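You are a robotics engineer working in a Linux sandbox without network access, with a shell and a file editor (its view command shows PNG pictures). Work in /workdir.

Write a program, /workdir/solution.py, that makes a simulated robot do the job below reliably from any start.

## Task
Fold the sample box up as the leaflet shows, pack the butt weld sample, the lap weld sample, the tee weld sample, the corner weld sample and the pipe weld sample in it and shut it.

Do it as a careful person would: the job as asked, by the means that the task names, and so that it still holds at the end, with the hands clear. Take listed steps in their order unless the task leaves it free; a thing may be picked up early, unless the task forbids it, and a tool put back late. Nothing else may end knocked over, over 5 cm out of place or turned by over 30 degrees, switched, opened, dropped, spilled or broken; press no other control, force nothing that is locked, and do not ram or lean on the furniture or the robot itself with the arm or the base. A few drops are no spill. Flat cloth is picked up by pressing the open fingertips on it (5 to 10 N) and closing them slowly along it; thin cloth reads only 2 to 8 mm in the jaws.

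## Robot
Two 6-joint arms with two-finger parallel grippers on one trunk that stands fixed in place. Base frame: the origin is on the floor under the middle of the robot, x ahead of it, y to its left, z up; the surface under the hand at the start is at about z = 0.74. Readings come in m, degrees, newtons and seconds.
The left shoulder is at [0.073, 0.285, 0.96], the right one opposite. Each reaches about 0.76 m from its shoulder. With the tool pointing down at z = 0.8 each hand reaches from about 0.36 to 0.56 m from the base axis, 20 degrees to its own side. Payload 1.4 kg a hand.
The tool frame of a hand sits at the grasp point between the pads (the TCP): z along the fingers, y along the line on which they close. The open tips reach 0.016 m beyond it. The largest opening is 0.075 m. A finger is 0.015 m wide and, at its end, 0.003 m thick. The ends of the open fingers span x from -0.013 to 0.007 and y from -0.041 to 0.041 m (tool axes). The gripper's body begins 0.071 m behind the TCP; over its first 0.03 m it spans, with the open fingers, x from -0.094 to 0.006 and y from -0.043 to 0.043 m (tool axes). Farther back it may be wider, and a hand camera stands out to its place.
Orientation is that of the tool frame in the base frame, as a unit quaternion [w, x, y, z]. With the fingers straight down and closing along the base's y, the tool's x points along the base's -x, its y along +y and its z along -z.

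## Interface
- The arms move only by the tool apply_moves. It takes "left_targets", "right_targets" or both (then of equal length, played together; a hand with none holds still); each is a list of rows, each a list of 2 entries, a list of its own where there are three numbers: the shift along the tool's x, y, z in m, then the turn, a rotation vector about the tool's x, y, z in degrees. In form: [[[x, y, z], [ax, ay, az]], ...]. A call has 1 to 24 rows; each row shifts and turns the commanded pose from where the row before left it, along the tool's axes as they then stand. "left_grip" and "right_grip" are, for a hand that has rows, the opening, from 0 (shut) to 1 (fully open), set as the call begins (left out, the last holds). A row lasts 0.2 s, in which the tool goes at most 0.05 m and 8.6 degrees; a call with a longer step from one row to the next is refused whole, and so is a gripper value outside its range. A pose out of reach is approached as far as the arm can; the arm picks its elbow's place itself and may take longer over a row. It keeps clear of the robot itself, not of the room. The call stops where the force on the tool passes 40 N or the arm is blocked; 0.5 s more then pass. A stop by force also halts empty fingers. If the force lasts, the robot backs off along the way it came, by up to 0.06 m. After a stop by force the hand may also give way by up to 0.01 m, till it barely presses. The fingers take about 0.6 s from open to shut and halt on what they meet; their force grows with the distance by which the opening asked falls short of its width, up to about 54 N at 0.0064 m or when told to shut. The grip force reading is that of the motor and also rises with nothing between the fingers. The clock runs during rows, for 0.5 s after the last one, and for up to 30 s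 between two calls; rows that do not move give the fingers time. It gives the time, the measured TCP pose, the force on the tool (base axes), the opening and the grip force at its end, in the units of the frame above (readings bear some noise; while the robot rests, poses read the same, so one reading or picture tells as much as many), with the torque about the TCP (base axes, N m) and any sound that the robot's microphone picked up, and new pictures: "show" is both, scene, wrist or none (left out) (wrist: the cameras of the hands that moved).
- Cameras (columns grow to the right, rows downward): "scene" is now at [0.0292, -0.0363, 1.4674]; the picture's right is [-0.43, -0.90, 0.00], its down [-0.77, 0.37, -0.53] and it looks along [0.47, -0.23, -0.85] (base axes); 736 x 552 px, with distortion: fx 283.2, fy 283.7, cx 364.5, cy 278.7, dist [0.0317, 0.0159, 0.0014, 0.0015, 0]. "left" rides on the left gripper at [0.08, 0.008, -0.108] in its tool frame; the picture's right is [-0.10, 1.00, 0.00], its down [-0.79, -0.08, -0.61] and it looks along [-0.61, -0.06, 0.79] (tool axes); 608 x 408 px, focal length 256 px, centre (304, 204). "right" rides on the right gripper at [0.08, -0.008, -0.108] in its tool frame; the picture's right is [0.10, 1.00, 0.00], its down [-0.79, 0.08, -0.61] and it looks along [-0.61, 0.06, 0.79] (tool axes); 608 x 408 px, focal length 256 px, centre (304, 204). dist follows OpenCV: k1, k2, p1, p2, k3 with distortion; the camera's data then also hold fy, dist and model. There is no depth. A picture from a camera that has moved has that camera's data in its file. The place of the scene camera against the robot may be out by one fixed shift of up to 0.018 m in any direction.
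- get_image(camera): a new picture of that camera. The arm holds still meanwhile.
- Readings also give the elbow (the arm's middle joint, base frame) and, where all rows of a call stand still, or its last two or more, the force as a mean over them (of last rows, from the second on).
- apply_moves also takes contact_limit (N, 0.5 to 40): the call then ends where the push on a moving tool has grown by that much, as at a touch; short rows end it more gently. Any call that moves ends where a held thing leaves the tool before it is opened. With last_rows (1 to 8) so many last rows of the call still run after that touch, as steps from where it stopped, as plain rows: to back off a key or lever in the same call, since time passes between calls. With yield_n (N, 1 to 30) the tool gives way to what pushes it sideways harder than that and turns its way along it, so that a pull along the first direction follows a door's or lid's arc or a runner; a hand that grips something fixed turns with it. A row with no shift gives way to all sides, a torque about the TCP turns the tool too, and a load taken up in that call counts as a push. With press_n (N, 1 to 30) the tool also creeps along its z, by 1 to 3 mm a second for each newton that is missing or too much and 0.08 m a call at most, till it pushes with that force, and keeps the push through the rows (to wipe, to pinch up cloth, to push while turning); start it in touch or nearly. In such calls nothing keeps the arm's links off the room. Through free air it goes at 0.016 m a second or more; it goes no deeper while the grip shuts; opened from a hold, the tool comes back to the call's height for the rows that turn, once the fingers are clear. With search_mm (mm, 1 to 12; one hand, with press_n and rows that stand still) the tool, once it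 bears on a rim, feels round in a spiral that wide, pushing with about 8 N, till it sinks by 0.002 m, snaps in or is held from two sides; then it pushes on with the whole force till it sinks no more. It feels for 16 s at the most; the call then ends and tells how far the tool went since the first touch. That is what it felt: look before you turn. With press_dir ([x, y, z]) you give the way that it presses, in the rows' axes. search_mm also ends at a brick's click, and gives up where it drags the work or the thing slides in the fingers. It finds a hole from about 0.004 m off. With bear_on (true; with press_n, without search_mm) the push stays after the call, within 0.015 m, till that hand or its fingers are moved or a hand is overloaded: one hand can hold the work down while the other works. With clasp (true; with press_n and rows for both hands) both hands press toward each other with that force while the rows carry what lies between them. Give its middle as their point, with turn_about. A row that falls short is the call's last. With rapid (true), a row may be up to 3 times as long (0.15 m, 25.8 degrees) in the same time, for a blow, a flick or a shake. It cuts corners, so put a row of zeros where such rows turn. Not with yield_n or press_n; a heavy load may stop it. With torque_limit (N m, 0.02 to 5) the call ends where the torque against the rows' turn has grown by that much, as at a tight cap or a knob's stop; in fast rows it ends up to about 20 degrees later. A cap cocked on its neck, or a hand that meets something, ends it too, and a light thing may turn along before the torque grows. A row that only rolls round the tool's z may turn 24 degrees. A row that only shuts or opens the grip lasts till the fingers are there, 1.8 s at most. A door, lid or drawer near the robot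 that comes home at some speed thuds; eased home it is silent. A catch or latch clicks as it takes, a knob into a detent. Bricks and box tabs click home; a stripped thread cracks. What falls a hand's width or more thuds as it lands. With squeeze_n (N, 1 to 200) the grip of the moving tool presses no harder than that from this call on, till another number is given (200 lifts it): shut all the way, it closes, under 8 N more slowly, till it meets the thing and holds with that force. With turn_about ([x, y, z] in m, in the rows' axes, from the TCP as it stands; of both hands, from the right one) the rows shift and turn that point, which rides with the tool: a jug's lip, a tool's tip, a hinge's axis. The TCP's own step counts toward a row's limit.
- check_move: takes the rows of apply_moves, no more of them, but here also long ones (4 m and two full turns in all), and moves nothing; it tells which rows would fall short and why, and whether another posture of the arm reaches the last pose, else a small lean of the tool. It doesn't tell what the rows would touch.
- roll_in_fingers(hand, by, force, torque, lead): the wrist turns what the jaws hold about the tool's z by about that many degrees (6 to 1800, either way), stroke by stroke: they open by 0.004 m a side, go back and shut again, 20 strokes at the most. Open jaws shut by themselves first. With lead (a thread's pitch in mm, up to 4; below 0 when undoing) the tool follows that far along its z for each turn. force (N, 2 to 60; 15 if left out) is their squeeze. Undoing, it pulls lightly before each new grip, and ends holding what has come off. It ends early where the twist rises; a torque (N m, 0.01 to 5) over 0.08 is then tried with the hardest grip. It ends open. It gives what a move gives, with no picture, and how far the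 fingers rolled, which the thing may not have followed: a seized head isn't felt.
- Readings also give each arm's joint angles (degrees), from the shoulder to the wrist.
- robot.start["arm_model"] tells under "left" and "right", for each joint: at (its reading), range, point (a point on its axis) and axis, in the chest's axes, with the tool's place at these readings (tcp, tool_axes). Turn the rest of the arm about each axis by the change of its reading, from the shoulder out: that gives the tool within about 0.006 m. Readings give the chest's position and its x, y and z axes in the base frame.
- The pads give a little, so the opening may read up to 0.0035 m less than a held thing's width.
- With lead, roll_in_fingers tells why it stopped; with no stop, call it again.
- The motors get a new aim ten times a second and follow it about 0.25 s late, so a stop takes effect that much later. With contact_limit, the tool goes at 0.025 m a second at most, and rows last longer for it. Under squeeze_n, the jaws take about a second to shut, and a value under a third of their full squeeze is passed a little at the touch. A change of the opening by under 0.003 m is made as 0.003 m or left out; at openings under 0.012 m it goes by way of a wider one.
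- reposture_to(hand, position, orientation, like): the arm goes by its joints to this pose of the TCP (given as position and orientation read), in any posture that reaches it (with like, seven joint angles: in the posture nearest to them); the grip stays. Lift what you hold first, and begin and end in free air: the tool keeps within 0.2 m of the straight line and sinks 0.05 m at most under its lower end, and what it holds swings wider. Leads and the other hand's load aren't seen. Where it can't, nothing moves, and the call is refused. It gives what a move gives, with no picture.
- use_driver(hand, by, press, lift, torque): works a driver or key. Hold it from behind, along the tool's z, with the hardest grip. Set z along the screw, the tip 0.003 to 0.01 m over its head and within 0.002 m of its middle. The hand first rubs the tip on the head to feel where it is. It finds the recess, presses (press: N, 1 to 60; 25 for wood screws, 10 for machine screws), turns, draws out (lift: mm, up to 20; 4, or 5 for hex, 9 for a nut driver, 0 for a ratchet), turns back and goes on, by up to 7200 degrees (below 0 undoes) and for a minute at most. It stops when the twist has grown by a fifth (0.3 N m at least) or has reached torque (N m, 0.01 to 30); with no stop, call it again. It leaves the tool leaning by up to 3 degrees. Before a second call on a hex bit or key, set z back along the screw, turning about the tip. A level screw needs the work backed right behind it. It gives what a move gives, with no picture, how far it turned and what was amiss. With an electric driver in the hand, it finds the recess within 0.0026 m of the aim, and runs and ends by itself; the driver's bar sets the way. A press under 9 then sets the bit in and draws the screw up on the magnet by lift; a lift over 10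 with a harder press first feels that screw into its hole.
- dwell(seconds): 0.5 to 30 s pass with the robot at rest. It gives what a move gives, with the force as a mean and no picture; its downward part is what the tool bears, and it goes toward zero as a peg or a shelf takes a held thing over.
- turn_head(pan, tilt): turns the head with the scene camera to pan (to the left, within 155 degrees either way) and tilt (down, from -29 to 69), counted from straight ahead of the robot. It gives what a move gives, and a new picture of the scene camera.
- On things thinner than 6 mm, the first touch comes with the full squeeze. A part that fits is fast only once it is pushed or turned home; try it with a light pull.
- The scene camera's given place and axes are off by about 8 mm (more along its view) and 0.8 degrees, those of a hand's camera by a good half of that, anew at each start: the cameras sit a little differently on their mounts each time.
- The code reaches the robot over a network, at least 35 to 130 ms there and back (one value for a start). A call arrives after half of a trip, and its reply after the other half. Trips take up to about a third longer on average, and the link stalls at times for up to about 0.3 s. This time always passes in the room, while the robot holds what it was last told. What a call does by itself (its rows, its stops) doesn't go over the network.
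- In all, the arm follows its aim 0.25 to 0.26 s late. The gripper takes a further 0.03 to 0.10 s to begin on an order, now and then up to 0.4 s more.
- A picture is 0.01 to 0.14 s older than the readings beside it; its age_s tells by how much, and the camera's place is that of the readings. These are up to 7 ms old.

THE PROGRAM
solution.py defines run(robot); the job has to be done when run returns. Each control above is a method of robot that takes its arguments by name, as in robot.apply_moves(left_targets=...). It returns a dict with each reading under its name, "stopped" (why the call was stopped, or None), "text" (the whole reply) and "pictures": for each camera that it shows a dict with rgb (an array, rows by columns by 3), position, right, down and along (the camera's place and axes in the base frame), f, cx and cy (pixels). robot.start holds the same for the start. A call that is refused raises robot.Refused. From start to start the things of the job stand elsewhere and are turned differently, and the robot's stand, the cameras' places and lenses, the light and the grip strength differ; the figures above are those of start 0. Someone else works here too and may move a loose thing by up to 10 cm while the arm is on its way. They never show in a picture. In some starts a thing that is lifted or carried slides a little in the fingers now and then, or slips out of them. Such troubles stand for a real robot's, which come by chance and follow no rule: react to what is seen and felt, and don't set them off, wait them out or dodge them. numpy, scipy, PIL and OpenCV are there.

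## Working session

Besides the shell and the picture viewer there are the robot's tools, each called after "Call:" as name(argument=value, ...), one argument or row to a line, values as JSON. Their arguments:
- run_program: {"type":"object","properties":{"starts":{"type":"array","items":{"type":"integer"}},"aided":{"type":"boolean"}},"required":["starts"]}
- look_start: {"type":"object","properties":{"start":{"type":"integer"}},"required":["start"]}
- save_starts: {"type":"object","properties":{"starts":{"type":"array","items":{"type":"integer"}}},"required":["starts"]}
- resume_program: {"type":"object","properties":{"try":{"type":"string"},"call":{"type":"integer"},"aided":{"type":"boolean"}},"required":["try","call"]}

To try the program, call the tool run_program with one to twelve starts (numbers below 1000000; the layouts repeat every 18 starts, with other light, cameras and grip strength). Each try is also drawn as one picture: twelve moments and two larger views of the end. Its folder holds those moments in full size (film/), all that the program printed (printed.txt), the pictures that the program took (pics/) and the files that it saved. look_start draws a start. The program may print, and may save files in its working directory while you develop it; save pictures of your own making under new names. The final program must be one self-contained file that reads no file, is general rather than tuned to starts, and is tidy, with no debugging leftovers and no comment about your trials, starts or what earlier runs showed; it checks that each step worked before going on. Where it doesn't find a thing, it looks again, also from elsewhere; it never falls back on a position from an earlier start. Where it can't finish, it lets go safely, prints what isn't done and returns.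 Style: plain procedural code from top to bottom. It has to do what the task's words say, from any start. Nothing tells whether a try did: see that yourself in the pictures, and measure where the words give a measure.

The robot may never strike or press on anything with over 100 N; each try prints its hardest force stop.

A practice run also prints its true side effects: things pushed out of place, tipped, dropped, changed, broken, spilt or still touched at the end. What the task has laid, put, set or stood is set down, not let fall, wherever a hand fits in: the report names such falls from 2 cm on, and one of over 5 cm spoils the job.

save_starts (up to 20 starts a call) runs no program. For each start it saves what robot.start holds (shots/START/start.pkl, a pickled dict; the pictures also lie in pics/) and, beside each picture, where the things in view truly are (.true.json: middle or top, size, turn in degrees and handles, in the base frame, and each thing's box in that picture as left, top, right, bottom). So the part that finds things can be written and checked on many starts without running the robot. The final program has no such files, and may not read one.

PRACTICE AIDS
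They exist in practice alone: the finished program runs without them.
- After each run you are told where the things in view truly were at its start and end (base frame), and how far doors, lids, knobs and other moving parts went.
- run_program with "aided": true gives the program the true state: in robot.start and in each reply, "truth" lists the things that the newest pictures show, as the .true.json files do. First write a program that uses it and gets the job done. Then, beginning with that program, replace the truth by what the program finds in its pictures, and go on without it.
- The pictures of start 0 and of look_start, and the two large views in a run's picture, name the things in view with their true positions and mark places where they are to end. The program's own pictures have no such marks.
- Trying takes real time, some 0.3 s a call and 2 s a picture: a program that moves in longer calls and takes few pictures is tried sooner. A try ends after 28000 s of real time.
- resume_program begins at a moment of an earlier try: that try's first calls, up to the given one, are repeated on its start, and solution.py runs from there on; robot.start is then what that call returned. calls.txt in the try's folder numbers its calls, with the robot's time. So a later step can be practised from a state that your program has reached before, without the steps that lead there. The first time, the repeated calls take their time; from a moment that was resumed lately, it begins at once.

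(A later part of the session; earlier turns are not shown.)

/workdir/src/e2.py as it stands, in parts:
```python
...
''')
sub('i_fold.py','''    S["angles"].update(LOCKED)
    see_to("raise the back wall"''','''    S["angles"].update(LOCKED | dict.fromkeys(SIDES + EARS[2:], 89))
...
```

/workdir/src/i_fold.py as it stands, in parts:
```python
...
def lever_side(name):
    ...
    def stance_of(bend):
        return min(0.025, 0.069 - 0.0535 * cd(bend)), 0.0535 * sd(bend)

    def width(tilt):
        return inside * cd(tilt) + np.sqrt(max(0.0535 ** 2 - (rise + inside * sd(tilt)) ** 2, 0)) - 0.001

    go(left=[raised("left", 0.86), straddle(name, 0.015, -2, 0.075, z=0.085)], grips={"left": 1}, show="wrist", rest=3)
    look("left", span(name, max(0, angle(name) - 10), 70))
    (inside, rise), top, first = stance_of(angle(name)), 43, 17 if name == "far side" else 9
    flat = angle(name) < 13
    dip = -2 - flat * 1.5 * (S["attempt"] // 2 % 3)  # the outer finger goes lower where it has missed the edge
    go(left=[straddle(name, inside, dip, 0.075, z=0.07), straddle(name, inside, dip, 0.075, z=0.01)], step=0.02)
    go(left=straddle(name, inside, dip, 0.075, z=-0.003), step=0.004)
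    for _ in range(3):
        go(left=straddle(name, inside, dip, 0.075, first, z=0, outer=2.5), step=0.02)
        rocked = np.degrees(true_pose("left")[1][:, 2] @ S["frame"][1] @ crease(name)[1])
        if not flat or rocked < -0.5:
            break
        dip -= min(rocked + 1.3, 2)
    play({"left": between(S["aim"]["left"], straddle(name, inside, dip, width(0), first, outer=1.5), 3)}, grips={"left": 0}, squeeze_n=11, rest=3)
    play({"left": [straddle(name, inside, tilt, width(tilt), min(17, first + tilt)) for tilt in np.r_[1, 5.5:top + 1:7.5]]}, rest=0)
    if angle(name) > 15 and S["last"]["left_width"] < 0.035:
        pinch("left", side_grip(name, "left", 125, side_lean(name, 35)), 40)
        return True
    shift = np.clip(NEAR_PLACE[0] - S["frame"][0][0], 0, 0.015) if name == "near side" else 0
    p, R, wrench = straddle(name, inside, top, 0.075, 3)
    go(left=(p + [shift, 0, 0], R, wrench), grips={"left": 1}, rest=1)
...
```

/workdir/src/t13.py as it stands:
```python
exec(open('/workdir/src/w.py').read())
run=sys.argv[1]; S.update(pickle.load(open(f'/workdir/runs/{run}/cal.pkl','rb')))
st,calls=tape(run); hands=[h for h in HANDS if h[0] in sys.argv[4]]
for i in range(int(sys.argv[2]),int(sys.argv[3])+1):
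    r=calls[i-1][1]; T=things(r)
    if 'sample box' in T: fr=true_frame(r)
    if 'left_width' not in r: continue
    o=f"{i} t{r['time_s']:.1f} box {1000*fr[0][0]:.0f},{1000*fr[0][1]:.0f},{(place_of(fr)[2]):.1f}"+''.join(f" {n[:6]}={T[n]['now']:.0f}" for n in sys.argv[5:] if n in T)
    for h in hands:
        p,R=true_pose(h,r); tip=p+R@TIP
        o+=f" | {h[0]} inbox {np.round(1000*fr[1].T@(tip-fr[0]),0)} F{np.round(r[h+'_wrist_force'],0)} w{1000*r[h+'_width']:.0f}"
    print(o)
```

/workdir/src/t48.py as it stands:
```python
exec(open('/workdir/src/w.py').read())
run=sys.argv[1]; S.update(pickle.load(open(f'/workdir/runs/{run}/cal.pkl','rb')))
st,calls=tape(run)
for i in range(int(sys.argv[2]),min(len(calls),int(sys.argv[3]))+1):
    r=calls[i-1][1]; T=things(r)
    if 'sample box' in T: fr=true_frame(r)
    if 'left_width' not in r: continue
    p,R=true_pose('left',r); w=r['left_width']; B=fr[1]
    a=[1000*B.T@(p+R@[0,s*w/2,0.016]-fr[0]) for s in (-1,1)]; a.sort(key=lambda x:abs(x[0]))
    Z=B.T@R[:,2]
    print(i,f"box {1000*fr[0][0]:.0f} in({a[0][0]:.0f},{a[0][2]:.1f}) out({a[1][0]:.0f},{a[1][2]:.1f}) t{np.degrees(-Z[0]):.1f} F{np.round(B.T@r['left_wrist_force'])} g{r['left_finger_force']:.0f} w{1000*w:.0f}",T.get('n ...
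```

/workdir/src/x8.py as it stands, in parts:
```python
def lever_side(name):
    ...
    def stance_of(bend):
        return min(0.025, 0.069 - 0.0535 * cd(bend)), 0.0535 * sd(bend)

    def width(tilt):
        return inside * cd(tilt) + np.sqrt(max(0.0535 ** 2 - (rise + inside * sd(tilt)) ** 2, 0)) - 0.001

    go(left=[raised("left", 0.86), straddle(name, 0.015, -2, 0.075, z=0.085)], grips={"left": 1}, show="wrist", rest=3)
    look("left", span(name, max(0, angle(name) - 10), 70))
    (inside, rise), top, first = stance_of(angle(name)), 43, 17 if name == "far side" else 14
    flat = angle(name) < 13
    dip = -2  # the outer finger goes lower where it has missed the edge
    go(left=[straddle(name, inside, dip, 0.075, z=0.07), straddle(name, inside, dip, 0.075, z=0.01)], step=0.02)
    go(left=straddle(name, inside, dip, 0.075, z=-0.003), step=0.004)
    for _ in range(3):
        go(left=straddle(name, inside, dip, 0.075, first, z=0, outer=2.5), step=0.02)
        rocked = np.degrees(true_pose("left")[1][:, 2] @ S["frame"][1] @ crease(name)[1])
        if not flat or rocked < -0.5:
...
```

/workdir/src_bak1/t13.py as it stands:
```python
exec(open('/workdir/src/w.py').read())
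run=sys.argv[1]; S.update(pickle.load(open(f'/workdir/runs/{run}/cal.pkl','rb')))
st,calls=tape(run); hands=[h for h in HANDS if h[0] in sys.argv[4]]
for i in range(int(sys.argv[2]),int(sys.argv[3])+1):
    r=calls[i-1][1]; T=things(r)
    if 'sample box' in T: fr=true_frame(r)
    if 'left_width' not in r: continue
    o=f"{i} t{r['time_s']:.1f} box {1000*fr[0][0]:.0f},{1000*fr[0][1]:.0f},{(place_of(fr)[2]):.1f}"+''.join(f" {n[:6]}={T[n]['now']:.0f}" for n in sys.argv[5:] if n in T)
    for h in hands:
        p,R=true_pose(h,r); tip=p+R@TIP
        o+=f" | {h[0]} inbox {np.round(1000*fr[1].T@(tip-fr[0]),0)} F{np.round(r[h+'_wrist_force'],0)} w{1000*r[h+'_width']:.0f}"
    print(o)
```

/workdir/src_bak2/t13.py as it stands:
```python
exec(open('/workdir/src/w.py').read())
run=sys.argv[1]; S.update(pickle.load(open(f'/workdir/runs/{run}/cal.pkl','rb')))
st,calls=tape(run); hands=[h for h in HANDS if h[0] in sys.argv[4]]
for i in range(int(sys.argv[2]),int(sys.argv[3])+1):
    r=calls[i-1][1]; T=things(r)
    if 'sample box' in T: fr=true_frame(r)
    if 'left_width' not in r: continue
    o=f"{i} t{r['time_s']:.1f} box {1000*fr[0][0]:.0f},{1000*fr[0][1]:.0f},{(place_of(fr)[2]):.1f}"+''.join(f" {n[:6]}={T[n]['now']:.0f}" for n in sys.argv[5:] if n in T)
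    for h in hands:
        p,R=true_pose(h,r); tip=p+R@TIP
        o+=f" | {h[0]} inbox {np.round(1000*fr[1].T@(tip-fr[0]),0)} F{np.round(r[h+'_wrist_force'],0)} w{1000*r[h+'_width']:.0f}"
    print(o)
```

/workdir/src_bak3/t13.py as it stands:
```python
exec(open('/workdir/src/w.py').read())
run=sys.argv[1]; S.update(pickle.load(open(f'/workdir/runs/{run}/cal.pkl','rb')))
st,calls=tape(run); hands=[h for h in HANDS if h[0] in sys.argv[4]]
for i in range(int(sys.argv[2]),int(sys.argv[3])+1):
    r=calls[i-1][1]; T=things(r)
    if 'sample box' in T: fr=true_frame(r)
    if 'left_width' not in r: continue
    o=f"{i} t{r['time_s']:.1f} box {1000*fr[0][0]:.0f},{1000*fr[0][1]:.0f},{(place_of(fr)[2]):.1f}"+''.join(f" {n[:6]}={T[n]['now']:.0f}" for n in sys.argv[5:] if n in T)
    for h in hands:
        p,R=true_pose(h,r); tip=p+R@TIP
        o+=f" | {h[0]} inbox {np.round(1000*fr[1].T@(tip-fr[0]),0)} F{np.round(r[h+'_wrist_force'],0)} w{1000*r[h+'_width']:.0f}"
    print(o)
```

```bash
cd /workdir/src; cat > p48.sh <<'E'
python3 t48.py $1 $2 999 | awk '/F\[/{print}' | grep -v "in(-[0-9]*,[0-9][0-9]\+\.[0-9])" | grep -v "w7[45] .*XXX" | awk '{split($4,a,","); z=a[2]+0; if (z<7.5) print}' | head -${3:-20}
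E
bash p48.sh 069_start68 170; echo; bash p48.sh 070_start37 97
```

```text
172 box 362 in(-81,3.4) out(-155,1.7) t-1.3 F[-4. -0. 12.] g0 w75 1.2
173 box 362 in(-82,2.1) out(-156,2.5) t0.3 F[-6. -3. 26.] g0 w75 1.2
174 box 362 in(-82,2.6) out(-156,1.4) t-0.9 F[-4. -3. 21.] g0 w75 1.2
175 box 361 in(-89,3.4) out(-146,2.2) t-1.2 F[-3. -2. 16.] g13 w57 2.0
176 box 361 in(-91,5.8) out(-114,27.7) t38.0 F[-1. -0. 11.] g0 w32 14.8
181 box 362 in(-78,3.3) out(-153,1.5) t-1.4 F[-4. -1. 13.] g0 w75 14.8
182 box 362 in(-80,2.0) out(-154,2.0) t-0.0 F[-6. -3. 25.] g0 w75 14.8
183 box 363 in(-93,3.6) out(-144,3.8) t0.2 F[-1. -0. 10.] g2 w50 17.4
184 box 364 in(-89,6.4) out(-121,38.4) t38.4 F[-2. -2. 15.] g8 w46 69.4
189 box 366 in(-73,3.4) out(-147,1.8) t-1.2 F[-3. -2. 11.] g0 w74 32.4
190 box 366 in(-75,2.0) out(-150,1.0) t-0.7 F[-3. -2. 25.] g0 w75 32.4
191 box 364 in(-78,3.1) out(-131,1.9) t-1.3 F[-0.  0.  8.] g3 w53 43.8
192 box 363 in(-74,5.9) out(-88,19.0) t37.0 F[-1. -1. 14.] g0 w19 122.2

99 box 358 in(-80,3.5) out(-154,2.9) t-0.5 F[-2. -2. 12.] g0 w75 0.7
100 box 358 in(-80,2.0) out(-154,6.9) t3.8 F[-6. -6. 26.] g0 w74 0.7
101 box 358 in(-80,3.1) out(-154,5.3) t1.7 F[-5. -3. 21.] g0 w74 0.7
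102 box 358 in(-80,2.8) out(-154,3.7) t0.7 F[-4. -3. 21.] g0 w74 0.7
103 box 358 in(-80,3.0) out(-144,1.2) t-1.6 F[-3. -2. 21.] g15 w64 0.0
104 box 358 in(-77,5.2) out(-108,34.2) t36.9 F[ 1.  1. 15.] g0 w43 4.2
109 box 358 in(-78,3.8) out(-152,2.8) t-0.7 F[-3. -1. 10.] g0 w75 4.2
110 box 359 in(-79,2.2) out(-153,6.0) t3.0 F[-6. -3. 24.] g0 w75 4.2
111 box 359 in(-79,2.9) out(-153,4.6) t1.3 F[-4. -2. 20.] g0 w75 4.2
112 box 359 in(-79,2.7) out(-153,3.0) t0.2 F[-4. -2. 22.] g0 w75 4.2
113 box 359 in(-82,3.1) out(-144,1.5) t-1.5 F[-3. -2. 18.] g15 w62 4.2
114 box 358 in(-82,5.8) out(-89,11.4) t36.0 F[ 1. -0. 11.] g0 w9 6.8
119 box 359 in(-78,3.8) out(-153,3.0) t-0.6 F[-4. -1. 12.] g0 w75 6.8
120 box 360 in(-80,2.2) out(-154,6.1) t3.1 F[-6. -4. 25.] g0 w74 6.8
121 box 361 in(-93,3.6) out(-145,5.6) t2.2 F[-1.  1. 10.] g3 w52 11.2
122 box 361 in(-88,7.2) out(-121,39.7) t38.1 F[-2. -3. 15.] g13 w46 60.1
127 box 364 in(-75,3.6) out(-149,2.8) t-0.6 F[-4. -1. 12.] g0 w75 26.5
128 box 364 in(-76,1.8) out(-150,3.5) t1.3 F[-5. -3. 24.] g0 w74 26.5
129 box 365 in(-86,3.7) out(-139,4.4) t0.9 F[-3. -2. 21.] g12 w53 29.9
130 box 366 in(-85,5.5) out(-99,18.2) t37.8 F[-2. -1. 12.] g0 w18 112.9
```

```bash
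cd /workdir/src; python3 - <<'E'
import sys
sys.path.insert(0,'/workdir/src'); from ed import sub
sub('i_fold.py','17 if name == "far side" else 9','17 if name == "far side" else 14')
sub('i_fold.py','dip -= min(rocked + 1.3, 2)','dip -= min(rocked + 1.3, 3)')
E
cat d_see.py e_calibrate.py f_samples.py
```

```text
# The cut edges of each panel on the flat blank (mm), with the card to their left.
CUTS = {
    "front wall": [[(92.2, 76), (92.2, 126)], [(-92.2, 126), (-92.2, 76)]],
    "back wall": [[(92.2, -126), (92.2, -76)], [(-92.2, -76), (-92.2, -126)]],
    "inner wall": [[(88, 137), (88, 181)], [(-88, 181), (-88, 137)], [(30, 183), (-30, 183)], [(65, 185.2), (36, 185.2)], [(-36, 185.2), (-65, 185.2)]],
    "flap": [[(-82, -269), (-70, -309.3), (70, -309.3), (82, -269)]]}
for name, (parent, point, out, corners) in PANELS.items():
    if name.startswith(("far", "near")):
        line = corners[1:3] if "side" in name else corners + corners[:1] if "ear" in name[4:] else corners
        line = line[1:] if "ear" in name[4:] else line
        CUTS[name] = [line if cv2.contourArea(np.float32(corners), True) > 0 else line[::-1]]
SLOTS = [[(35, 66.4), (66, 66.4)], [(-35, 66.4), (-66, 66.4)]]
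CUT, FOLD, SLOT, RIM, BAND = range(5)


def list_marks():
    """Points every 6 mm along all cuts, creases and slots: their panel, place, way across the line, and kind."""
    lines = [(name, line, CUT) for name in CUTS for line in CUTS[name]] + [("base", line, SLOT) for line in SLOTS]
    for name, (parent, point, out, corners) in PANELS.items():
        if parent:
            lines.append((name, [c for c in corners if abs(np.dot(np.subtract(c, point), out)) < 0.1], FOLD))
    marks = []
    for name, line, kind in lines:
        line = np.column_stack([np.array(line) / 1000, np.full(len(line), CARD / 2)])
        for a, b in zip(line, line[1:]):
            n = max(1, int(np.linalg.norm(b - a) / 0.006))
            marks += [(list(PANELS).index(name), a + (b - a) * s, np.cross(unit(b - a), UP), kind) for s in (np.arange(n) + 0.5) / n]
    return [np.array(column) for column in zip(*marks)]


MARK_PANEL, MARK_POINT, MARK_ACROSS, MARK_KIND = list_marks()
PARENT = np.array([list(PANELS).index(parent or "base") for parent, *_ in PANELS.values()])


def stance(frame, angles):
    """Turn and shift of every panel in the base frame."""
    R, t = (np.array(column) for column in zip(*(folded(name, angles) for name in PANELS)))
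    return frame[1] @ R, frame[0] + t @ frame[1].T


def placed(panels, panel, points):
    return np.einsum("nij,nj->ni", panels[0][panel], points) + panels[1][panel]


def marks_in_view(eye, frame, angles):
    """The marks that no panel hides from the eye: panel, place on the flat blank, way along, look, and width (m)."""
    R, t = panels = stance(frame, angles)
    P = placed(panels, MARK_PANEL, MARK_POINT)
    sight = eye - P
    e = sight / np.linalg.norm(sight, axis=1)[:, None]
    across, face, parent_face = np.einsum("nij,nj->ni", R[MARK_PANEL], MARK_ACROSS), R[MARK_PANEL, :, 2], R[PARENT[MARK_PANEL], :, 2]
    inner, facing = (face * e).sum(1), (across * e).sum(1)
    bend = np.array([angles.get(name, 0) for name in PANELS])[MARK_PANEL]
    look = np.select([(MARK_KIND == CUT) & (facing < 0.2), (MARK_KIND == FOLD) & (abs(bend) < 25)], [RIM, BAND], MARK_KIND)
    seen = np.where((look == BAND) | (look == SLOT), inner > 0.25, True)
    seen &= (look != BAND) | ~np.isin(MARK_PANEL, [list(PANELS).index(n) for n in ("wall top", "inner wall")])
    for k, (_, _, _, corners) in enumerate(PANELS.values()):
        start, way = (P - t[k]) @ R[k], sight @ R[k]
        s = (CARD / 2 - start[:, 2]) / np.where(abs(way[:, 2]) < 1e-9, 1e-9, way[:, 2])
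        hit, corners = 1000 * (start + s[:, None] * way)[:, None, :2], np.array(corners, float)
        sides = np.roll(corners, -1, 0) - corners
        turns = sides[:, 0] * (hit - corners)[..., 1] - sides[:, 1] * (hit - corners)[..., 0]
        seen &= ~(((turns > 0).all(1) | (turns < 0).all(1)) & (s > 0.004) & (s < 1))
    lift = np.where(look == CUT, 0, np.sign(inner))[:, None] * face + (look == FOLD)[:, None] * np.sign((parent_face * e).sum(1))[:, None] * parent_face
    points = MARK_POINT + np.einsum("nji,nj->ni", R[MARK_PANEL], lift) * CARD / 2
    width = np.choose(look, [CARD * facing, 0, 0.003 * abs(inner), 0, 0.005 * np.sqrt(1 - np.minimum(facing ** 2, 1))])
    return MARK_PANEL[seen], points[seen], np.cross(UP, MARK_ACROSS)[seen], look[seen], width[seen]


def prepare(picture):
    """Add the picture's log brightness, its tint (0 for grey, 0.42 for card, 0.53 for wood) and a mask of all other things."""
    if "log" not in picture:
        rgb = cv2.GaussianBlur(picture["rgb"].astype(np.float32), (0, 0), 0.8) + 4
        tint = np.log(rgb[..., 0] / rgb[..., 2])
        tint -= np.median(tint[tint < 0.33])
        other = cv2.morphologyEx(((tint < 0.22) | (tint > 0.9)).astype(np.uint8), cv2.MORPH_OPEN, np.ones((7, 7)))
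        picture.update(log=np.log(picture["rgb"].astype(np.float32).mean(2) + 8), tint=tint, hidden=cv2.dilate(other, np.ones((5, 5))).astype(np.float32))
    return picture


def likeness(look, slope, curve):
    """How much a slope and a curvature of the log brightness resemble a mark of this look; below zero where they don't."""
    dark, edge = np.maximum(curve, 0), abs(slope)
    return np.select([look == CUT, look == SLOT, look == BAND, look == RIM],
                     [2 * np.tanh(dark / 0.1) - 0.5, 2 * np.tanh(dark / 0.1) - 0.5, np.tanh(curve / 0.02) - 0.2, np.tanh((edge / 0.03) ** 2) - 0.3],
                     0.5 * np.tanh((edge / 0.03) ** 2) - 0.2)


def scan_marks(cam, frame, angles, reach, only=None):
    """Rate the picture across each visible mark, up to reach (m) to either side."""
    panel, points, along, look, width = marks_in_view(cam["position"], frame, angles)
    panels = stance(frame, angles)
    P = placed(panels, panel, points)
    depth = (P - cam["position"]) @ cam["along"]
    pixels = project(cam, P)
    tangent = project(cam, placed(panels, panel, points + 0.0016 * along)) - pixels
    outward = project(cam, placed(panels, panel, points + 0.0016 * np.cross(along, UP))) - pixels
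    length, scale = np.linalg.norm(tangent, axis=1), cam["f"] / np.maximum(depth, 0.01)
    keep = (depth > 0.05) & (pixels > 0).all(1) & (pixels < cam["log"].shape[::-1]).all(1) & (length > 0.0005 * scale)
    if only is not None:
        keep &= np.isin(panel, [list(PANELS).index(name) for name in only])
    panel, points, look, width, pixels, tangent, outward, length, scale = (a[keep] for a in (panel, points, look, width, pixels, tangent, outward, length, scale))
    normals = tangent[:, ::-1] * [1, -1] / length[:, None]
    normals *= np.where((normals * outward).sum(1) < 0, -1, 1)[:, None]
    step = np.maximum(0.4, 0.25 * width * scale)
    n = int(min(np.max(reach * scale / step, initial=0), 120)) + 8
    grid = pixels[:, None, None] + (normals * step[:, None])[:, None, None] * np.arange(-n, n + 1)[:, None, None] + tangent[:, None, None] * np.arange(-2, 3)[:, None]
    light, tint = (map_coordinates(cam[key], [grid[..., 1], grid[..., 0]], order=1, mode="nearest").mean(2) for key in ("log", "tint"))
    hidden = map_coordinates(cam["hidden"], [grid[..., 2, 1], grid[..., 2, 0]], order=0, cval=1)
    rating = likeness(look[:, None], 2 * gaussian_filter1d(light, 2, axis=1, order=1), 4 * gaussian_filter1d(light - light[:, n:n + 1], 2, axis=1, order=2))
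    rating += 0.7 * (look == RIM)[:, None] * np.tanh(np.maximum(gaussian_filter1d(tint, 2, axis=1, order=1), 0) ** 2 / 0.009 ** 2)
    rating[gaussian_filter1d(hidden, 2, axis=1) > 0.1] = 0
    return dict(panel=panel, points=points, look=look, pixels=pixels, normals=normals, step=step, scale=scale, rating=rating,
                offsets=np.arange(-n, n + 1) * step[:, None], clear=hidden[:, n] == 0)


def best_matches(scan, reach):
    """For each mark the best place within about reach (m): panel, point, pixel, the pixel's normal and a weight."""
    rating, window = scan["rating"], np.maximum(reach * scan["scale"], 1.2)[:, None]
    best = (rating * np.exp(-0.5 * (scan["offsets"] / window) ** 2) * (abs(scan["offsets"]) < 1.5 * window)).argmax(1).clip(1, rating.shape[1] - 2)
    rows = np.arange(len(best))
    before, peak, after = (rating[rows, best + k] for k in (-1, 0, 1))
    offset = scan["offsets"][rows, best] + scan["step"] * np.clip(0.5 * (before - after) / np.minimum(before - 2 * peak + after, -1e-6), -1, 1)
    good = (peak > 0.15) & scan["clear"]
    return [a[good] for a in (scan["panel"], scan["points"], scan["pixels"] + scan["normals"] * offset[:, None], scan["normals"], peak)]


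def misses(cam, panels, match):
    return ((project(cam, placed(panels, match[0], match[1])) - match[2]) * match[3]).sum(1)


def softened(cam, panels, match, scale=1):
    miss = misses(cam, panels, match) / scale
    return np.sqrt(match[4]) * np.sign(miss) * np.sqrt(np.log1p(miss ** 2))


def nudged(frame, x):
    """The frame shifted by x[:3] (m) and turned by x[3:6] (deg)."""
    return frame[0] + x[:3], cv2.Rodrigues(np.radians(x[3:6]))[0] @ frame[1]


def slide_to_fit(cam, frame, angles, shift, turn, only=None):
    """Try all shifts and turns on the table up to these, and give the frame that suits the picture best."""
    scan = scan_marks(cam, frame, angles, 1.4 * shift + 0.002 * turn, only)
    P = placed(stance(frame, angles), scan["panel"], scan["points"])
    moves = [[0.001, 0, 0], [0, 0.001, 0], np.cross(UP, P - frame[0]) * np.radians(1)]
    rates = np.array([((project(cam, P + move) - scan["pixels"]) * scan["normals"]).sum(1) / scan["step"] for move in moves], np.float32)
    rating = gaussian_filter1d(maximum_filter1d(scan["rating"], 5, axis=1), 1.5, axis=1)
    rating = np.pad(rating, [(0, 0), (1, 1)]).astype(np.float32)
    shifts, turns = np.arange(-1000 * shift, 1000 * shift + 0.1, 1.5), np.arange(-turn, turn + 0.1, 1)
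    trials = np.stack(np.meshgrid(shifts, shifts, turns), -1).reshape(-1, 3).astype(np.float32)
    scores = np.concatenate([rating[np.arange(len(P)), np.clip(np.rint(part @ rates).astype(int) + rating.shape[1] // 2, 0, rating.shape[1] - 1)].sum(1)
                             for part in np.array_split(trials, 20)])
    x, y, yaw = trials[np.argmax(scores - 3 * ((trials / [1000 * shift, 1000 * shift, turn]) ** 2).sum(1))]
    return nudged(frame, np.array([x / 1000, y / 1000, 0, 0, 0, yaw]))


def carried_by(name):
    """The panel and all that hang on it."""
    return [name] + [n for child in PANELS if PANELS[child][0] == name for n in carried_by(child)]


def swing_to_fit(cam, frame, angles, options):
    """The angles, changed by that one of these options which suits the picture best."""
    def score(trial):
        scan = scan_marks(cam, frame, trial, 0.003)
        near = np.exp(-0.5 * (scan["offsets"] / np.maximum(0.0025 * scan["scale"], 1.2)[:, None]) ** 2)
        return ((gaussian_filter1d(scan["rating"], 2, axis=0) + 0.5) * near - 0.5).max(1)[scan["clear"]].sum() if len(near) else 0
    return max(({**angles, **option} for option in options), key=score)


def span(name, low, high):
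    return [{name: bend} for bend in np.arange(low, high + 0.1, 2.5)]


def refine(cam, frame, angles, spread, free, reaches):
    """Fit the frame and the free angles to the marks. Gives both, the spread of all that was fitted, and the last match."""
    spread = np.r_[spread, np.full(len(free), 6.0)]
    x = np.zeros(len(spread))

    def state(x):
        return nudged(frame, x), {**angles, **{name: angles.get(name, 0) + d for name, d in zip(free, x[6:])}}

    for reach in reaches:
        match = best_matches(scan_marks(cam, *state(x), 1.5 * reach), reach)
        x, doubt = solve(lambda y: softened(cam, stance(*state(y)), match, max(1, 300 * reach)), x, spread, 1e-3)
    return *state(x), doubt, match


def agreement(cam, frame, angles, only=None):
    """The sum of the ratings right on the marks, and their mean."""
    scan = scan_marks(cam, frame, angles, 0.002, only)
    rating = np.where(abs(scan["offsets"]) <= np.maximum(0.001 * scan["scale"], 0.9)[:, None], scan["rating"], -1).max(1, initial=-1)[scan["clear"]]
    return rating.sum(), rating.sum() / (len(rating) + 5)


CELL, CORNER, CELLS = 0.003, np.array([-0.15, -0.9]), (400, 540)


def from_above(cam, image, z=TABLE):
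    """The image laid out on a level plane: rows along x, columns along y."""
    cells = CORNER + CELL * np.indices(CELLS).reshape(2, -1).T
    pixels = project(cam, np.column_stack([cells, np.full(len(cells), z)])).reshape(*CELLS, 2).astype(np.float32)
    return cv2.remap(image, pixels, None, cv2.INTER_LINEAR)


def silhouette(eye, frame, angles):
    """What the box hides of the table from the eye, as a square of cells about the box's origin."""
    mask = np.zeros((241, 241), np.float32)
    for name in PANELS:
        P = frame[0] + outline(name, angles) @ frame[1].T
        P = eye + (P - eye) * (eye[2] - TABLE) / (eye[2] - P[:, 2:])
        cv2.fillPoly(mask, [np.int32(16 * (120 + (P - frame[0])[:, 1::-1] / CELL))], 1, shift=4)
    return mask


def search_table(cam, angles):
    """The frame at which the box's dull silhouette stands out best from the wood."""
    tint, seen = from_above(cam, cam["tint"]), (from_above(cam, 1 - cam["hidden"]) > 0.99).astype(np.float32)
    local = cv2.GaussianBlur(tint * seen, (0, 0), 8) / (cv2.GaussianBlur(seen, (0, 0), 8) + 1e-3)
    contrast = np.clip(tint - local, -0.05, 0.05) * seen
    found = []
    for yaw in np.arange(-75, 76, 2.5):
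        mask = silhouette(cam["position"], frame_of((0.33, 0.1, yaw)), angles)
        score = cv2.matchTemplate(contrast, cv2.GaussianBlur(mask, (0, 0), 5) - cv2.GaussianBlur(mask, (0, 0), 1), cv2.TM_CCORR)
        cell = np.unravel_index(score.argmax(), score.shape)
        found.append((score.max(), *(CORNER + CELL * (np.array(cell) + 120)), yaw))
    return frame_of(max(found)[1:])


# Poses from which each hand views the flat blank: the tip (mm from the blank's middle), the fingers' lean and the camera's side.
SURVEY = {
    "left": [((0, 40, 190), (0, 0), (-1, 0)), ((0, 130, 100), (0, 0), (-1, 0)), ((0, 0, 100), (0, 0), (-1, 0)),
             ((-30, -50, 100), (0, -0.3), (-1, 0)), ((100, 0, 60), (0.1, 0), (0, 1)), ((100, 0, 60), (0.6, 0), (0, 1)),
             ((-60, 0, 60), (0, 0), (0, 1)), ((-70, 0, 60), (-0.5, -0.4), (0, 1)), ((0, 50, 60), (0, -0.6), (0, 1)),
             ((0, 50, 60), (0, -0.6), (-1, 0)), ((50, 100, 60), (0, 0), (-1, -0.6)), ((50, 0, 60), (0.6, 0), (-1, 0))],
    "right": [((0, -130, 190), (0, 0), (-1, 0)), ((0, -250, 100), (0, 0), (-1, 0)), ((0, -150, 100), (0, 0), (-1, 0)),
              ((-20, -50, 100), (0, 0.3), (-1, 0)), ((80, -200, 70), (0, 0), (0, -1)), ((100, -200, 70), (0.6, 0), (0, -1)),
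              ((-50, -200, 70), (0, 0), (0, -1)), ((-50, -200, 70), (-0.3, 0.4), (0, -1)), ((0, -100, 70), (0, 0.6), (0, -1)),
              ((0, -60, 70), (0, 0.6), (-1, 0)), ((20, -220, 70), (0, 0), (-1, 0.2)), ((50, -200, 70), (0.6, 0), (-1, 0))]}


def match_blank(cam, first):
    """The marks of the flat blank in a picture whose camera's place is known only roughly, or None."""
    frame = search_table(cam, {}) if first else slide_to_fit(cam, S["frame"], {}, 0.018, 4)
    frame, _, _, match = refine(cam, frame, {}, [0.02, 0.02, 0.015, 4, 4, 4], [], (0.012, 0.008)[:2 * first] + (0.006, 0.004, 0.003, 0.002, 0.0015))
    strength, mean = agreement(cam, frame, {})
    return match if strength > 50 and mean > 0.4 else None


def fingertip_pixels(hand, replies):
    """The open fingertips in the tool's frame, and where they show in the median of these pictures."""
    light = np.median([np.exp(r["pictures"][hand]["log"]) for r in replies], axis=0).astype(np.float32)
    cam = camera_on(hand, replies[0]["pictures"][hand], np.zeros(3), np.eye(3), ARM_USUAL)
    width = np.mean([r[hand + "_width"] for r in replies])
    tips = np.array([[0.005, side * (width / 2 + 0.0015), 0.016] for side in (-1, 1)])
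    pixels = []
    for x, y in project(cam, tips).round().astype(int):
        patch = cv2.resize(light[y - 22:y + 32, x - 22:x + 22], None, fx=4, fy=4, interpolation=cv2.INTER_CUBIC)
        patch = cv2.GaussianBlur(patch, (0, 0), 2)
        labels = cv2.connectedComponents((patch < (np.median(patch[:20]) + np.percentile(patch[-30:], 15)) / 2).astype(np.uint8))[1]
        finger = labels == np.bincount(labels[-1][labels[-1] > 0], minlength=2).argmax()
        top = np.argmax(finger.sum(1) >= 8)
        pixels.append([x - 22.4 + np.nonzero(finger[top + 4:top + 16])[1].mean() / 4, y - 22.5 + top / 4])
    return tips, np.array(pixels)


def fit_arms(views, tips, guess):
    """Fit the errors of the arms that have views, and the blank's place, which the scene camera put at guess."""
    spread = np.r_[0.01, 0.01, 0.6, np.tile(ARM_SPREAD, len(views))]

    def residuals(x):
        panels, parts = stance(frame_of(guess + x[:3]), {}), []
        for hand, errors in zip(views, ARM_USUAL + x[3:].reshape(-1, 21)):
            parts += [0.2 * softened(hand_camera(hand, r, errors), panels, match) for r, match in views[hand]]
            if hand in tips:
                cam = camera_on(hand, views[hand][0][0]["pictures"][hand], np.zeros(3), np.eye(3), errors)
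                parts.append((project(cam, tips[hand][0]) - tips[hand][1]).ravel() / 0.5)
        return np.concatenate(parts)

    x = np.concatenate([place_of(S["frame"]) - guess] + [S["errors"][hand] - ARM_USUAL for hand in views])
    x = solve(residuals, x, spread, 1e-5)[0]
    S["errors"].update(zip(views, ARM_USUAL + x[3:].reshape(-1, 21)))
    S["frame"] = frame_of(guess + x[:3])


def scene_camera():
    """A picture of the scene camera, with its place corrected."""
    cam, (R, t) = prepare(ask("get_image", camera="scene")["pictures"]["scene"]), S["scene_fix"]
    return dict(cam, position=R @ cam["position"] + t, **{key: R @ cam[key] for key in ("right", "down", "along")})


def box_in_scene(cam, loose=1.0, option={}):
    """The box's frame as the scene camera sees it, or None; loose scales how far the camera's height and tilt may be out."""
    angles = {**S["angles"], **option}
    frame = slide_to_fit(cam, search_table(cam, angles), angles, 0.009, 2)
    frame = refine(cam, frame, angles, [0.02, 0.02, 0.012 * loose, 0.8 * loose, 0.8 * loose, 2], [], (0.005, 0.003, 0.002))[0]
    return frame if agreement(cam, frame, angles)[1] > 0.3 else None


def survey(hand, guess):
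    """View the flat blank from many postures, fitting the arm's errors on the way. Gives the replies that showed it well."""
    views, S["frame"] = [], frame_of(guess)
    for tip, lean, side in SURVEY[hand]:
        R = axes([*lean, -1], [*side, 0])
        aim = np.array([0.32, min(guess[1], 0.16), TABLE]) + np.array(tip) / 1000 - R @ TIP, R
        r = go(**{hand: aim}, grips={hand: 1}, show="wrist", rest=3)
        prepare(r["pictures"][hand])
        match = match_blank(hand_camera(hand, r), not views)
        if match is not None:
            views.append((r, match))
            fit_arms({hand: views}, {}, guess)
    go(**{hand: [(aim[0] + 0.08 * UP, DOWN), PARK[hand]]})
    if len(views) < 8:
        raise RuntimeError("the blank was not seen well enough")
    return [(r, best_matches(scan_marks(hand_camera(hand, r), S["frame"], {}, 0.003), 0.0015)) for r, _ in views]


def calibrate():
    """Use the flat blank as a gauge for both arms and all three cameras."""
    before = box_in_scene(scene_camera())
    if before is None:
        raise RuntimeError("the blank was not found")
    views = {hand: survey(hand, place_of(before)) for hand in HANDS}
    after = box_in_scene(scene_camera())
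    if after is None or (abs(place_of(after) - place_of(before)) > [0.004, 0.004, 1]).any():
        raise RuntimeError("the blank moved while it was measured")
    fit_arms(views, {hand: fingertip_pixels(hand, [r for r, _ in views[hand]]) for hand in HANDS}, place_of(after))
    turn = S["frame"][1] @ after[1].T
    S["scene_fix"] = turn, S["frame"][0] - turn @ after[0]


def block(along, across, up):
    """Corners (m) of a block's foot and of its top."""
    ring = [(along[0], across[0]), (along[1], across[0]), (along[1], across[1]), (along[0], across[1])]
    return np.array([[(x, y, z) for x, y in ring] for z in up]) / 1000


def drum(radius, up):
    return np.array([[(radius * cd(a), radius * sd(a), z) for a in range(0, 360, 20)] for z in up]) / 1000


# Each sample as upright parts from the bottom up (x along its length), and the turn after which it looks the same.
SAMPLES = {
    "butt": ([block((-25, 25), (-14, 14), (0, 14)), block((-2.5, 2.5), (-11, 11), (15, 15))], 180),
    "lap": ([block((-24, 24), (-18, 18), (0, 7)), block((-6, 24), (-18, 18), (7, 15))], 360),
    "tee": ([block((-25, 25), (-18, 18), (0, 4)), block((-25, 25), (-2, 2), (4, 24))], 180),
    "corner": ([block((-25, 25), (-14, 14), (0, 4)), block((-25, 25), (10, 14), (4, 24))], 360),
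    "pipe": ([drum(17, (0, 24)), drum(13, (24, 24))], 1)}
PLATE = 0.01


def steel_in(cam, span):
    """From 1 where the picture is dark and grey like a sample to -1 elsewhere; span is a sample's length in pixels."""
    red = cv2.GaussianBlur(cam["rgb"][..., 0].astype(np.float32), (0, 0), 0.7)
    shade = red / (cv2.morphologyEx(red, cv2.MORPH_CLOSE, np.ones((int(1.4 * span) | 1,) * 2)) + 1)
    grey = np.maximum((0.27 - cam["tint"]) / 0.08, (0.38 - shade) / 0.1)
    steel = np.clip(np.minimum((0.77 - shade) / 0.1, grey), -1, 1)
    disc = cv2.getStructuringElement(cv2.MORPH_ELLIPSE, (max(3, int(span / 8) | 1),) * 2)
    return cv2.morphologyEx(cv2.morphologyEx(steel, cv2.MORPH_CLOSE, disc), cv2.MORPH_OPEN, disc)


def ground_in(cam):
    """Where the picture shows wood or card, and where the light plate."""
    warm = (cam["tint"] > 0.33) & (cam["tint"] < 0.8)
    light = (cam["tint"] < 0.2) & (cam["rgb"][..., 0] > 0.65 * np.median(cam["rgb"][..., 0][warm]))
    return warm.astype(np.uint8), light.astype(np.uint8)


def fit_sample(cam, near, reach, known=None):
    """The sample whose outline and edges best suit the picture within reach (m) of a place: its kind, foot, yaw and the fit's quality.
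    A fit is favoured where it agrees with what is known from a clear view."""
    foot = np.array([near[0], near[1], TABLE + PLATE / 2])
    scale = cam["f"] / ((foot - cam["position"]) @ cam["along"])
    half, slack = int(0.05 * scale), int(reach * scale) + 1
    middle = project(cam, foot + 0.01 * UP)[0].round()
    steel, light, tint = (cv2.getRectSubPix(image, (2 * (half + slack) + 1,) * 2, tuple(middle)) for image in (steel_in(cam, 0.05 * scale), cam["log"], cam["tint"]))
    edges = np.tanh(np.linalg.norm(np.gradient(cv2.GaussianBlur(light, (0, 0), 0.8)) + np.gradient(0.5 * tint), axis=0) / 0.06)
    window = np.dstack([steel, cv2.GaussianBlur(edges, (0, 0), 0.8)]).astype(np.float32)
    rim = cv2.getStructuringElement(cv2.MORPH_ELLIPSE, (2 * max(2, round(0.005 * scale)) + 1,) * 2)

    def trial(kind, yaw):
        faces = np.zeros((2 * half + 1,) * 2, np.uint8)
        for k, part in enumerate(SAMPLES[kind][0]):
            pixels = np.int32(16 * (project(cam, foot + part @ rot(UP, yaw).T) - middle + half))
            cv2.fillConvexPoly(faces, cv2.convexHull(pixels), 2 * k + 1, shift=4)
            cv2.fillConvexPoly(faces, pixels[len(pixels) // 2:], 2 * k + 2, shift=4)
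        body, lines = faces > 0, faces > cv2.erode(faces, np.ones((3, 3)))
        ring = (cv2.dilate(faces, rim) > 0) & ~body
        plain = (body | ring) & ~lines
        template = np.dstack([0.35 * (body / body.sum() - ring / ring.sum()), lines / lines.sum() - plain / plain.sum()])
        _, quality, _, corner = cv2.minMaxLoc(cv2.matchTemplate(window, template.astype(np.float32), cv2.TM_CCORR))
        return quality, kind, yaw, corner

    def merit(fit):
        quality, kind, yaw, _ = fit
        alike = known and kind == known["kind"] and (kind == "pipe" or abs(sd(yaw - known["yaw"])) < sd(12))
        return quality + (0.5 * max(0, known["quality"] - 0.55) if alike else 0)

    quality, kind, yaw, corner = max((trial(kind, yaw) for kind in SAMPLES for yaw in range(0, SAMPLES[kind][1], 6)), key=merit)
    pixel = project(cam, foot + 0.01 * UP)[0] + corner - slack
    around = on_plane(cam, pixel, foot[2] + 0.01) + [[0.03 * cd(a), 0.03 * sd(a), -0.008] for a in range(0, 360, 10)]
    around = project(cam, around[around[:, 1] >= min(S["table_edge"] + 0.012, around[:, 1].max())])
    wood, plate = (map_coordinates(mask, around.T[::-1], order=0).sum() for mask in ground_in(cam))
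    rise = PLATE * np.clip(2 * plate / max(wood + plate, 1) - 0.3, 0, 1)
    return dict(kind=kind, foot=on_plane(cam, pixel, TABLE + rise + 0.01)[0] - 0.01 * UP, yaw=yaw, quality=quality)


def spot_samples(cam):
    """All samples that stand out in this picture of the hand's camera."""
    steel = from_above(cam, steel_in(cam, 0.05 * cam["f"] / (cam["position"][2] - TABLE)) + 1, TABLE + 0.015)
    blobs = cv2.GaussianBlur(steel, (0, 0), 3) - cv2.GaussianBlur(steel, (0, 0), 10)
    peaks = np.argwhere((blobs > 0.55) & (blobs == cv2.dilate(blobs, np.ones((15, 15)))))
    found = []
    for x, y in CORNER + CELL * peaks:
        column, row = project(cam, [x, y, TABLE + 0.015])[0]
        in_clear = 12 < column < 596 and 10 < row < (165 if 90 < column < 520 else 300)
        if in_clear and 0.17 < x < 0.9 and y > S["table_edge"]:
            found.append(fit_sample(cam, (x, y), 0.02))
    return [sample for sample in found if sample["quality"] > 0.42 and sample["foot"][1] > S["table_edge"]]


def map_ground(cam):
    """Add this picture to the maps of wood and plate, and note how far the table reaches to the right."""
    wood, plate = ground_in(cam)
    S["wood"] |= from_above(cam, wood) > 0
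    S["plate"] |= from_above(cam, plate, TABLE + PLATE) > 0
    band = S["wood"][round((0.2 - CORNER[0]) / CELL):round((0.7 - CORNER[0]) / CELL)]
    S["table_edge"] = CORNER[1] + CELL * np.argmax(band.sum(0) > 25)


def leaning(tip, heading, tilt, back=0):
    """An aim with the jaws closing level, the fingers leaning toward heading and their lowest corner at tip."""
    ahead = np.array([cd(heading), sd(heading), 0])
    R = axes(ahead * sd(tilt) - UP * cd(tilt), -ahead)
    return np.asarray(tip) - R @ (TIP + [0.005, 0, back]), R


def sweep_for_samples(heading):
    """Look over the table with the right hand's camera, going outward along heading. Gives the samples, the clearest first."""
    cams = []
    for reach, height, tilt in ((0.22, 0.98, 0), (0.32, 0.96, 7), (0.44, 0.94, 16), (0.54, 0.93, 28)):
        tip = [0.06 + max(reach * cd(heading), 0.2), -0.3 + reach * sd(heading), height]
        r = go(right=leaning(tip, heading, tilt), grips={"right": 1}, show="wrist", rest=3)
        prepare(r["pictures"]["right"])
        cams.append(hand_camera("right", r))
        map_ground(cams[-1])
    found = []
    for sample in sorted((sample for cam in cams for sample in spot_samples(cam)), key=lambda sample: -sample["quality"]):
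        if all(apart(sample["foot"], other["foot"]) > 0.035 for other in found):
            found.append(sample)
    return found


def apart(a, b):
    return np.hypot(a[0] - b[0], a[1] - b[1])
```

```bash
cd /workdir/src; sed -n 52,58p ../runs/068_start56/log.txt | cut -c1-190; sed -n 33,36p ../runs/068_start71/log.txt | cut -c1-150; python3 t13.py 068_start71 168 179 l "front wall" | cut -c1-150
```

```text
[r ok 210/0.43] #287 t=707 box=(375,139,3.4) err=(0,0,-0.6) frontW=89 top=80/83 innerW=100/96 backW=14 flap=-20/60 Fside=89 Fwing=87 Ffe=89 Fbe=84 Nside=89 Nwing=89 Nfe=89 Nbe=82/86
  pinch #291 take_hold short -1
  pinch #298 raise_back_wall short -1
[r ok 141/0.33] #301 t=742 box=(359,142,-7.7) err=(2,2,0.3) frontW=89 top=80/83 innerW=100/96 backW=26 flap=-20/59 Fside=89 Fwing=87 Ffe=89 Fbe=84 Nside=89 Nwing=89/86 Nfe=89 Nbe=82/86
[r BAD 122/0.29] #304 t=747 box=(374,140,4.0) err=(3,-2,0.0) frontW=89 top=80/83 innerW=100/96 backW=26 flap=-20/59 Fside=89 Fwing=87 Ffe=89 Fbe=84 Nside=89 Nwing=89/86 Nfe=89 Nbe=82/86
[r BAD 85/0.21] #305 t=752 box=(374,140,4.0) err=(3,-2,0.0) frontW=89 top=80/83 innerW=100/96 backW=26 flap=-20/59 Fside=89 Fwing=87 Ffe=89 Fbe=84 Nside=89 Nwing=89/86 Nfe=89 Nbe=82/86
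[r BAD 121/0.28] #306 t=755 box=(374,140,4.0) err=(3,-2,0.0) frontW=89 top=80/83 innerW=100/96 backW=26 flap=-20/59 Fside=89 Fwing=87 Ffe=89 Fbe=84 Nside=89 Nwing=89/86 Nfe=89 Nbe=82/86
[l ok 247/0.61] #164 t=422 box=(331,134,0.6) err=(1,-0,-0.1) Fside=85 Ffe=84 Fbe=86 Nside=82 Nfe=89/84 Nbe=85
  pinch #169 raise_front_wall short 5
[l BAD 35/0.18] #177 t=457 box=(355,135,0.0) err=(9,-29,2.0) frontW=0/24 backW=0/4 Fside=85 Ffe=84 Fbe=86 Nside=82 Nfe=89/82 Nbe=85
[l BAD 78/0.24] #178 t=459 box=(355,135,0.0) err=(9,-29,2.0) frontW=0/24 backW=0/4 Fside=85 Ffe=84 Fbe=86 Nside=82 Nfe=89/82 Nbe=85
168 t434.3 box 330,133,0.0 front =1 | l inbox [85. 32. 24.] F[-1. -1.  3.] w38
169 t435.8 box 324,133,0.0 front =0 | l inbox [94. 30. 24.] F[ 1. -1.  2.] w2
170 t436.8 box 327,144,0.0 front =0 | l inbox [95. 32. 24.] F[ 0. -2.  2.] w2
171 t441.0 box 326,224,-2.0 front =25 | l inbox [93. 18. 35.] F[-2. -1.  1.] w2
172 t445.6 box 326,224,-2.0 front =25 | l inbox [93. 18. 35.] F[-3. -0.  2.] w2
173 t449.7 box 330,180,-2.0 front =25 | l inbox [95. 19. 48.] F[-2.  5. 10.] w2
174 t451.1 box 346,162,-2.0 front =25 | l inbox [95. 18. 47.] F[-2.  4.  8.] w2
175 t452.6 box 346,164,-2.0 front =24 | l inbox [94.  9. 27.] F[-0.  2.  2.] w30
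176 t454.0 box 346,164,-2.0 front =24 | l inbox [102. -22.  75.] F[-1.  0.  0.] w30
177 t456.8 box 346,164,-2.0 front =24 | l inbox [  2. 110. 120.] F[ 2. -0.  0.] w30
178 t459.4 box 346,164,-2.0 front =24 | l inbox [  4.  20. 148.] F[-2.  1. -0.] w30
179 t463.9 box 346,164,-2.0 front =24 | l inbox [-25.  28. 159.] F[ 0. -0.  1.] w30
```

```bash
cd /workdir/src; sed -n 44,53p ../runs/068_start56/log.txt | cut -c1-150; python3 t13.py 068_start56 276 287 r "flap" "back wall" lid| cut -c1-150; cd ../dev; python3 tp.py 068_start56 287r 301r 304r 315r
```

```text
  pinch #249 fold_wing short -1
[r ok 162/0.49] #255 t=625 box=(361,142,-7.9) err=(1,1,0.1) frontW=89 top=80/83 innerW=100/96 backW=25 flap=0/-5 Fside=89 Fwing=87 Ffe=89 Fbe=84 Nside
[r ok 215/0.52] #258 t=632 box=(371,167,3.6) err=(-1,2,-0.4) frontW=89 top=80/83 innerW=100/96 backW=24 flap=0/-5 Fside=89 Fwing=87 Ffe=89 Fbe=84 Nsid
  pinch #262 fold_wing short -1
[r ok 185/0.43] #268 t=662 box=(372,166,4.3) err=(-1,1,0.3) frontW=89 top=80/83 innerW=100/96 backW=21/24 flap=0/-9 Fside=89 Fwing=87 Ffe=89 Fbe=84 Ns
[r ok 196/0.46] #271 t=667 box=(376,140,3.7) err=(1,1,-0.3) frontW=89 top=80/83 innerW=100/96 backW=21/24 flap=0/-9 Fside=89 Fwing=87 Ffe=89 Fbe=84 Ns
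  pinch #274 fold_flap short -1
[r ok 199/0.46] #280 t=692 box=(376,139,3.8) err=(1,0,-0.2) frontW=89 top=80/83 innerW=100/96 backW=12 flap=-20/60 Fside=89 Fwing=87 Ffe=89 Fbe=84 Nsi
[r ok 210/0.43] #287 t=707 box=(375,139,3.4) err=(0,0,-0.6) frontW=89 top=80/83 innerW=100/96 backW=14 flap=-20/60 Fside=89 Fwing=87 Ffe=89 Fbe=84 Nsi
  pinch #291 take_hold short -1
276 t684.8 box 375,139,4.0 flap=105 back w=11 lid=-0 | r inbox [   2. -253.   55.] F[-1. -2.  1.] w2
277 t686.8 box 375,139,4.0 flap=64 back w=15 lid=-1 | r inbox [  -0. -265.   66.] F[ 1.  1. -0.] w2
278 t688.1 box 375,139,4.0 flap=60 back w=15 lid=-1 | r inbox [  -2. -264.   65.] F[ 2.  0. -1.] w30
279 t689.3 box 375,139,4.0 flap=60 back w=15 lid=-1 | r inbox [ -26. -273.  132.] F[-0.  1. -0.] w30
280 t691.5 box 375,139,4.0 back w=15 lid=-1 | r inbox [ -88. -159.  168.] F[-1. -2.  0.] w30
281 t695.1 box 375,139,4.0 back w=15 | r inbox [-138. -460.  190.] F[-1. -1. -1.] w30
282 t695.9 box 375,139,4.0 back w=15 | r inbox [-140. -462.  192.] F[-2. -0. -1.] w30
283 t697.5 box 375,139,4.0 back w=15 | r inbox [-140. -462.  192.] F[-2. -0. -1.] w30
284 t699.1 box 375,139,4.0 back w=15 | r inbox [-140. -462.  192.] F[-2.  0. -1.] w30
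285 t702.8 box 375,139,4.0 flap=60 | r inbox [-139. -462.  192.] F[-1.  1. -0.] w30
286 t703.6 box 375,139,4.0 flap=60 | r inbox [-139. -462.  192.] F[-1.  1. -1.] w30
287 t706.8 box 375,139,4.0 flap=60 back w=15 lid=-1 | r inbox [ -87. -157.  168.] F[ 0. -2.  0.] w30
```

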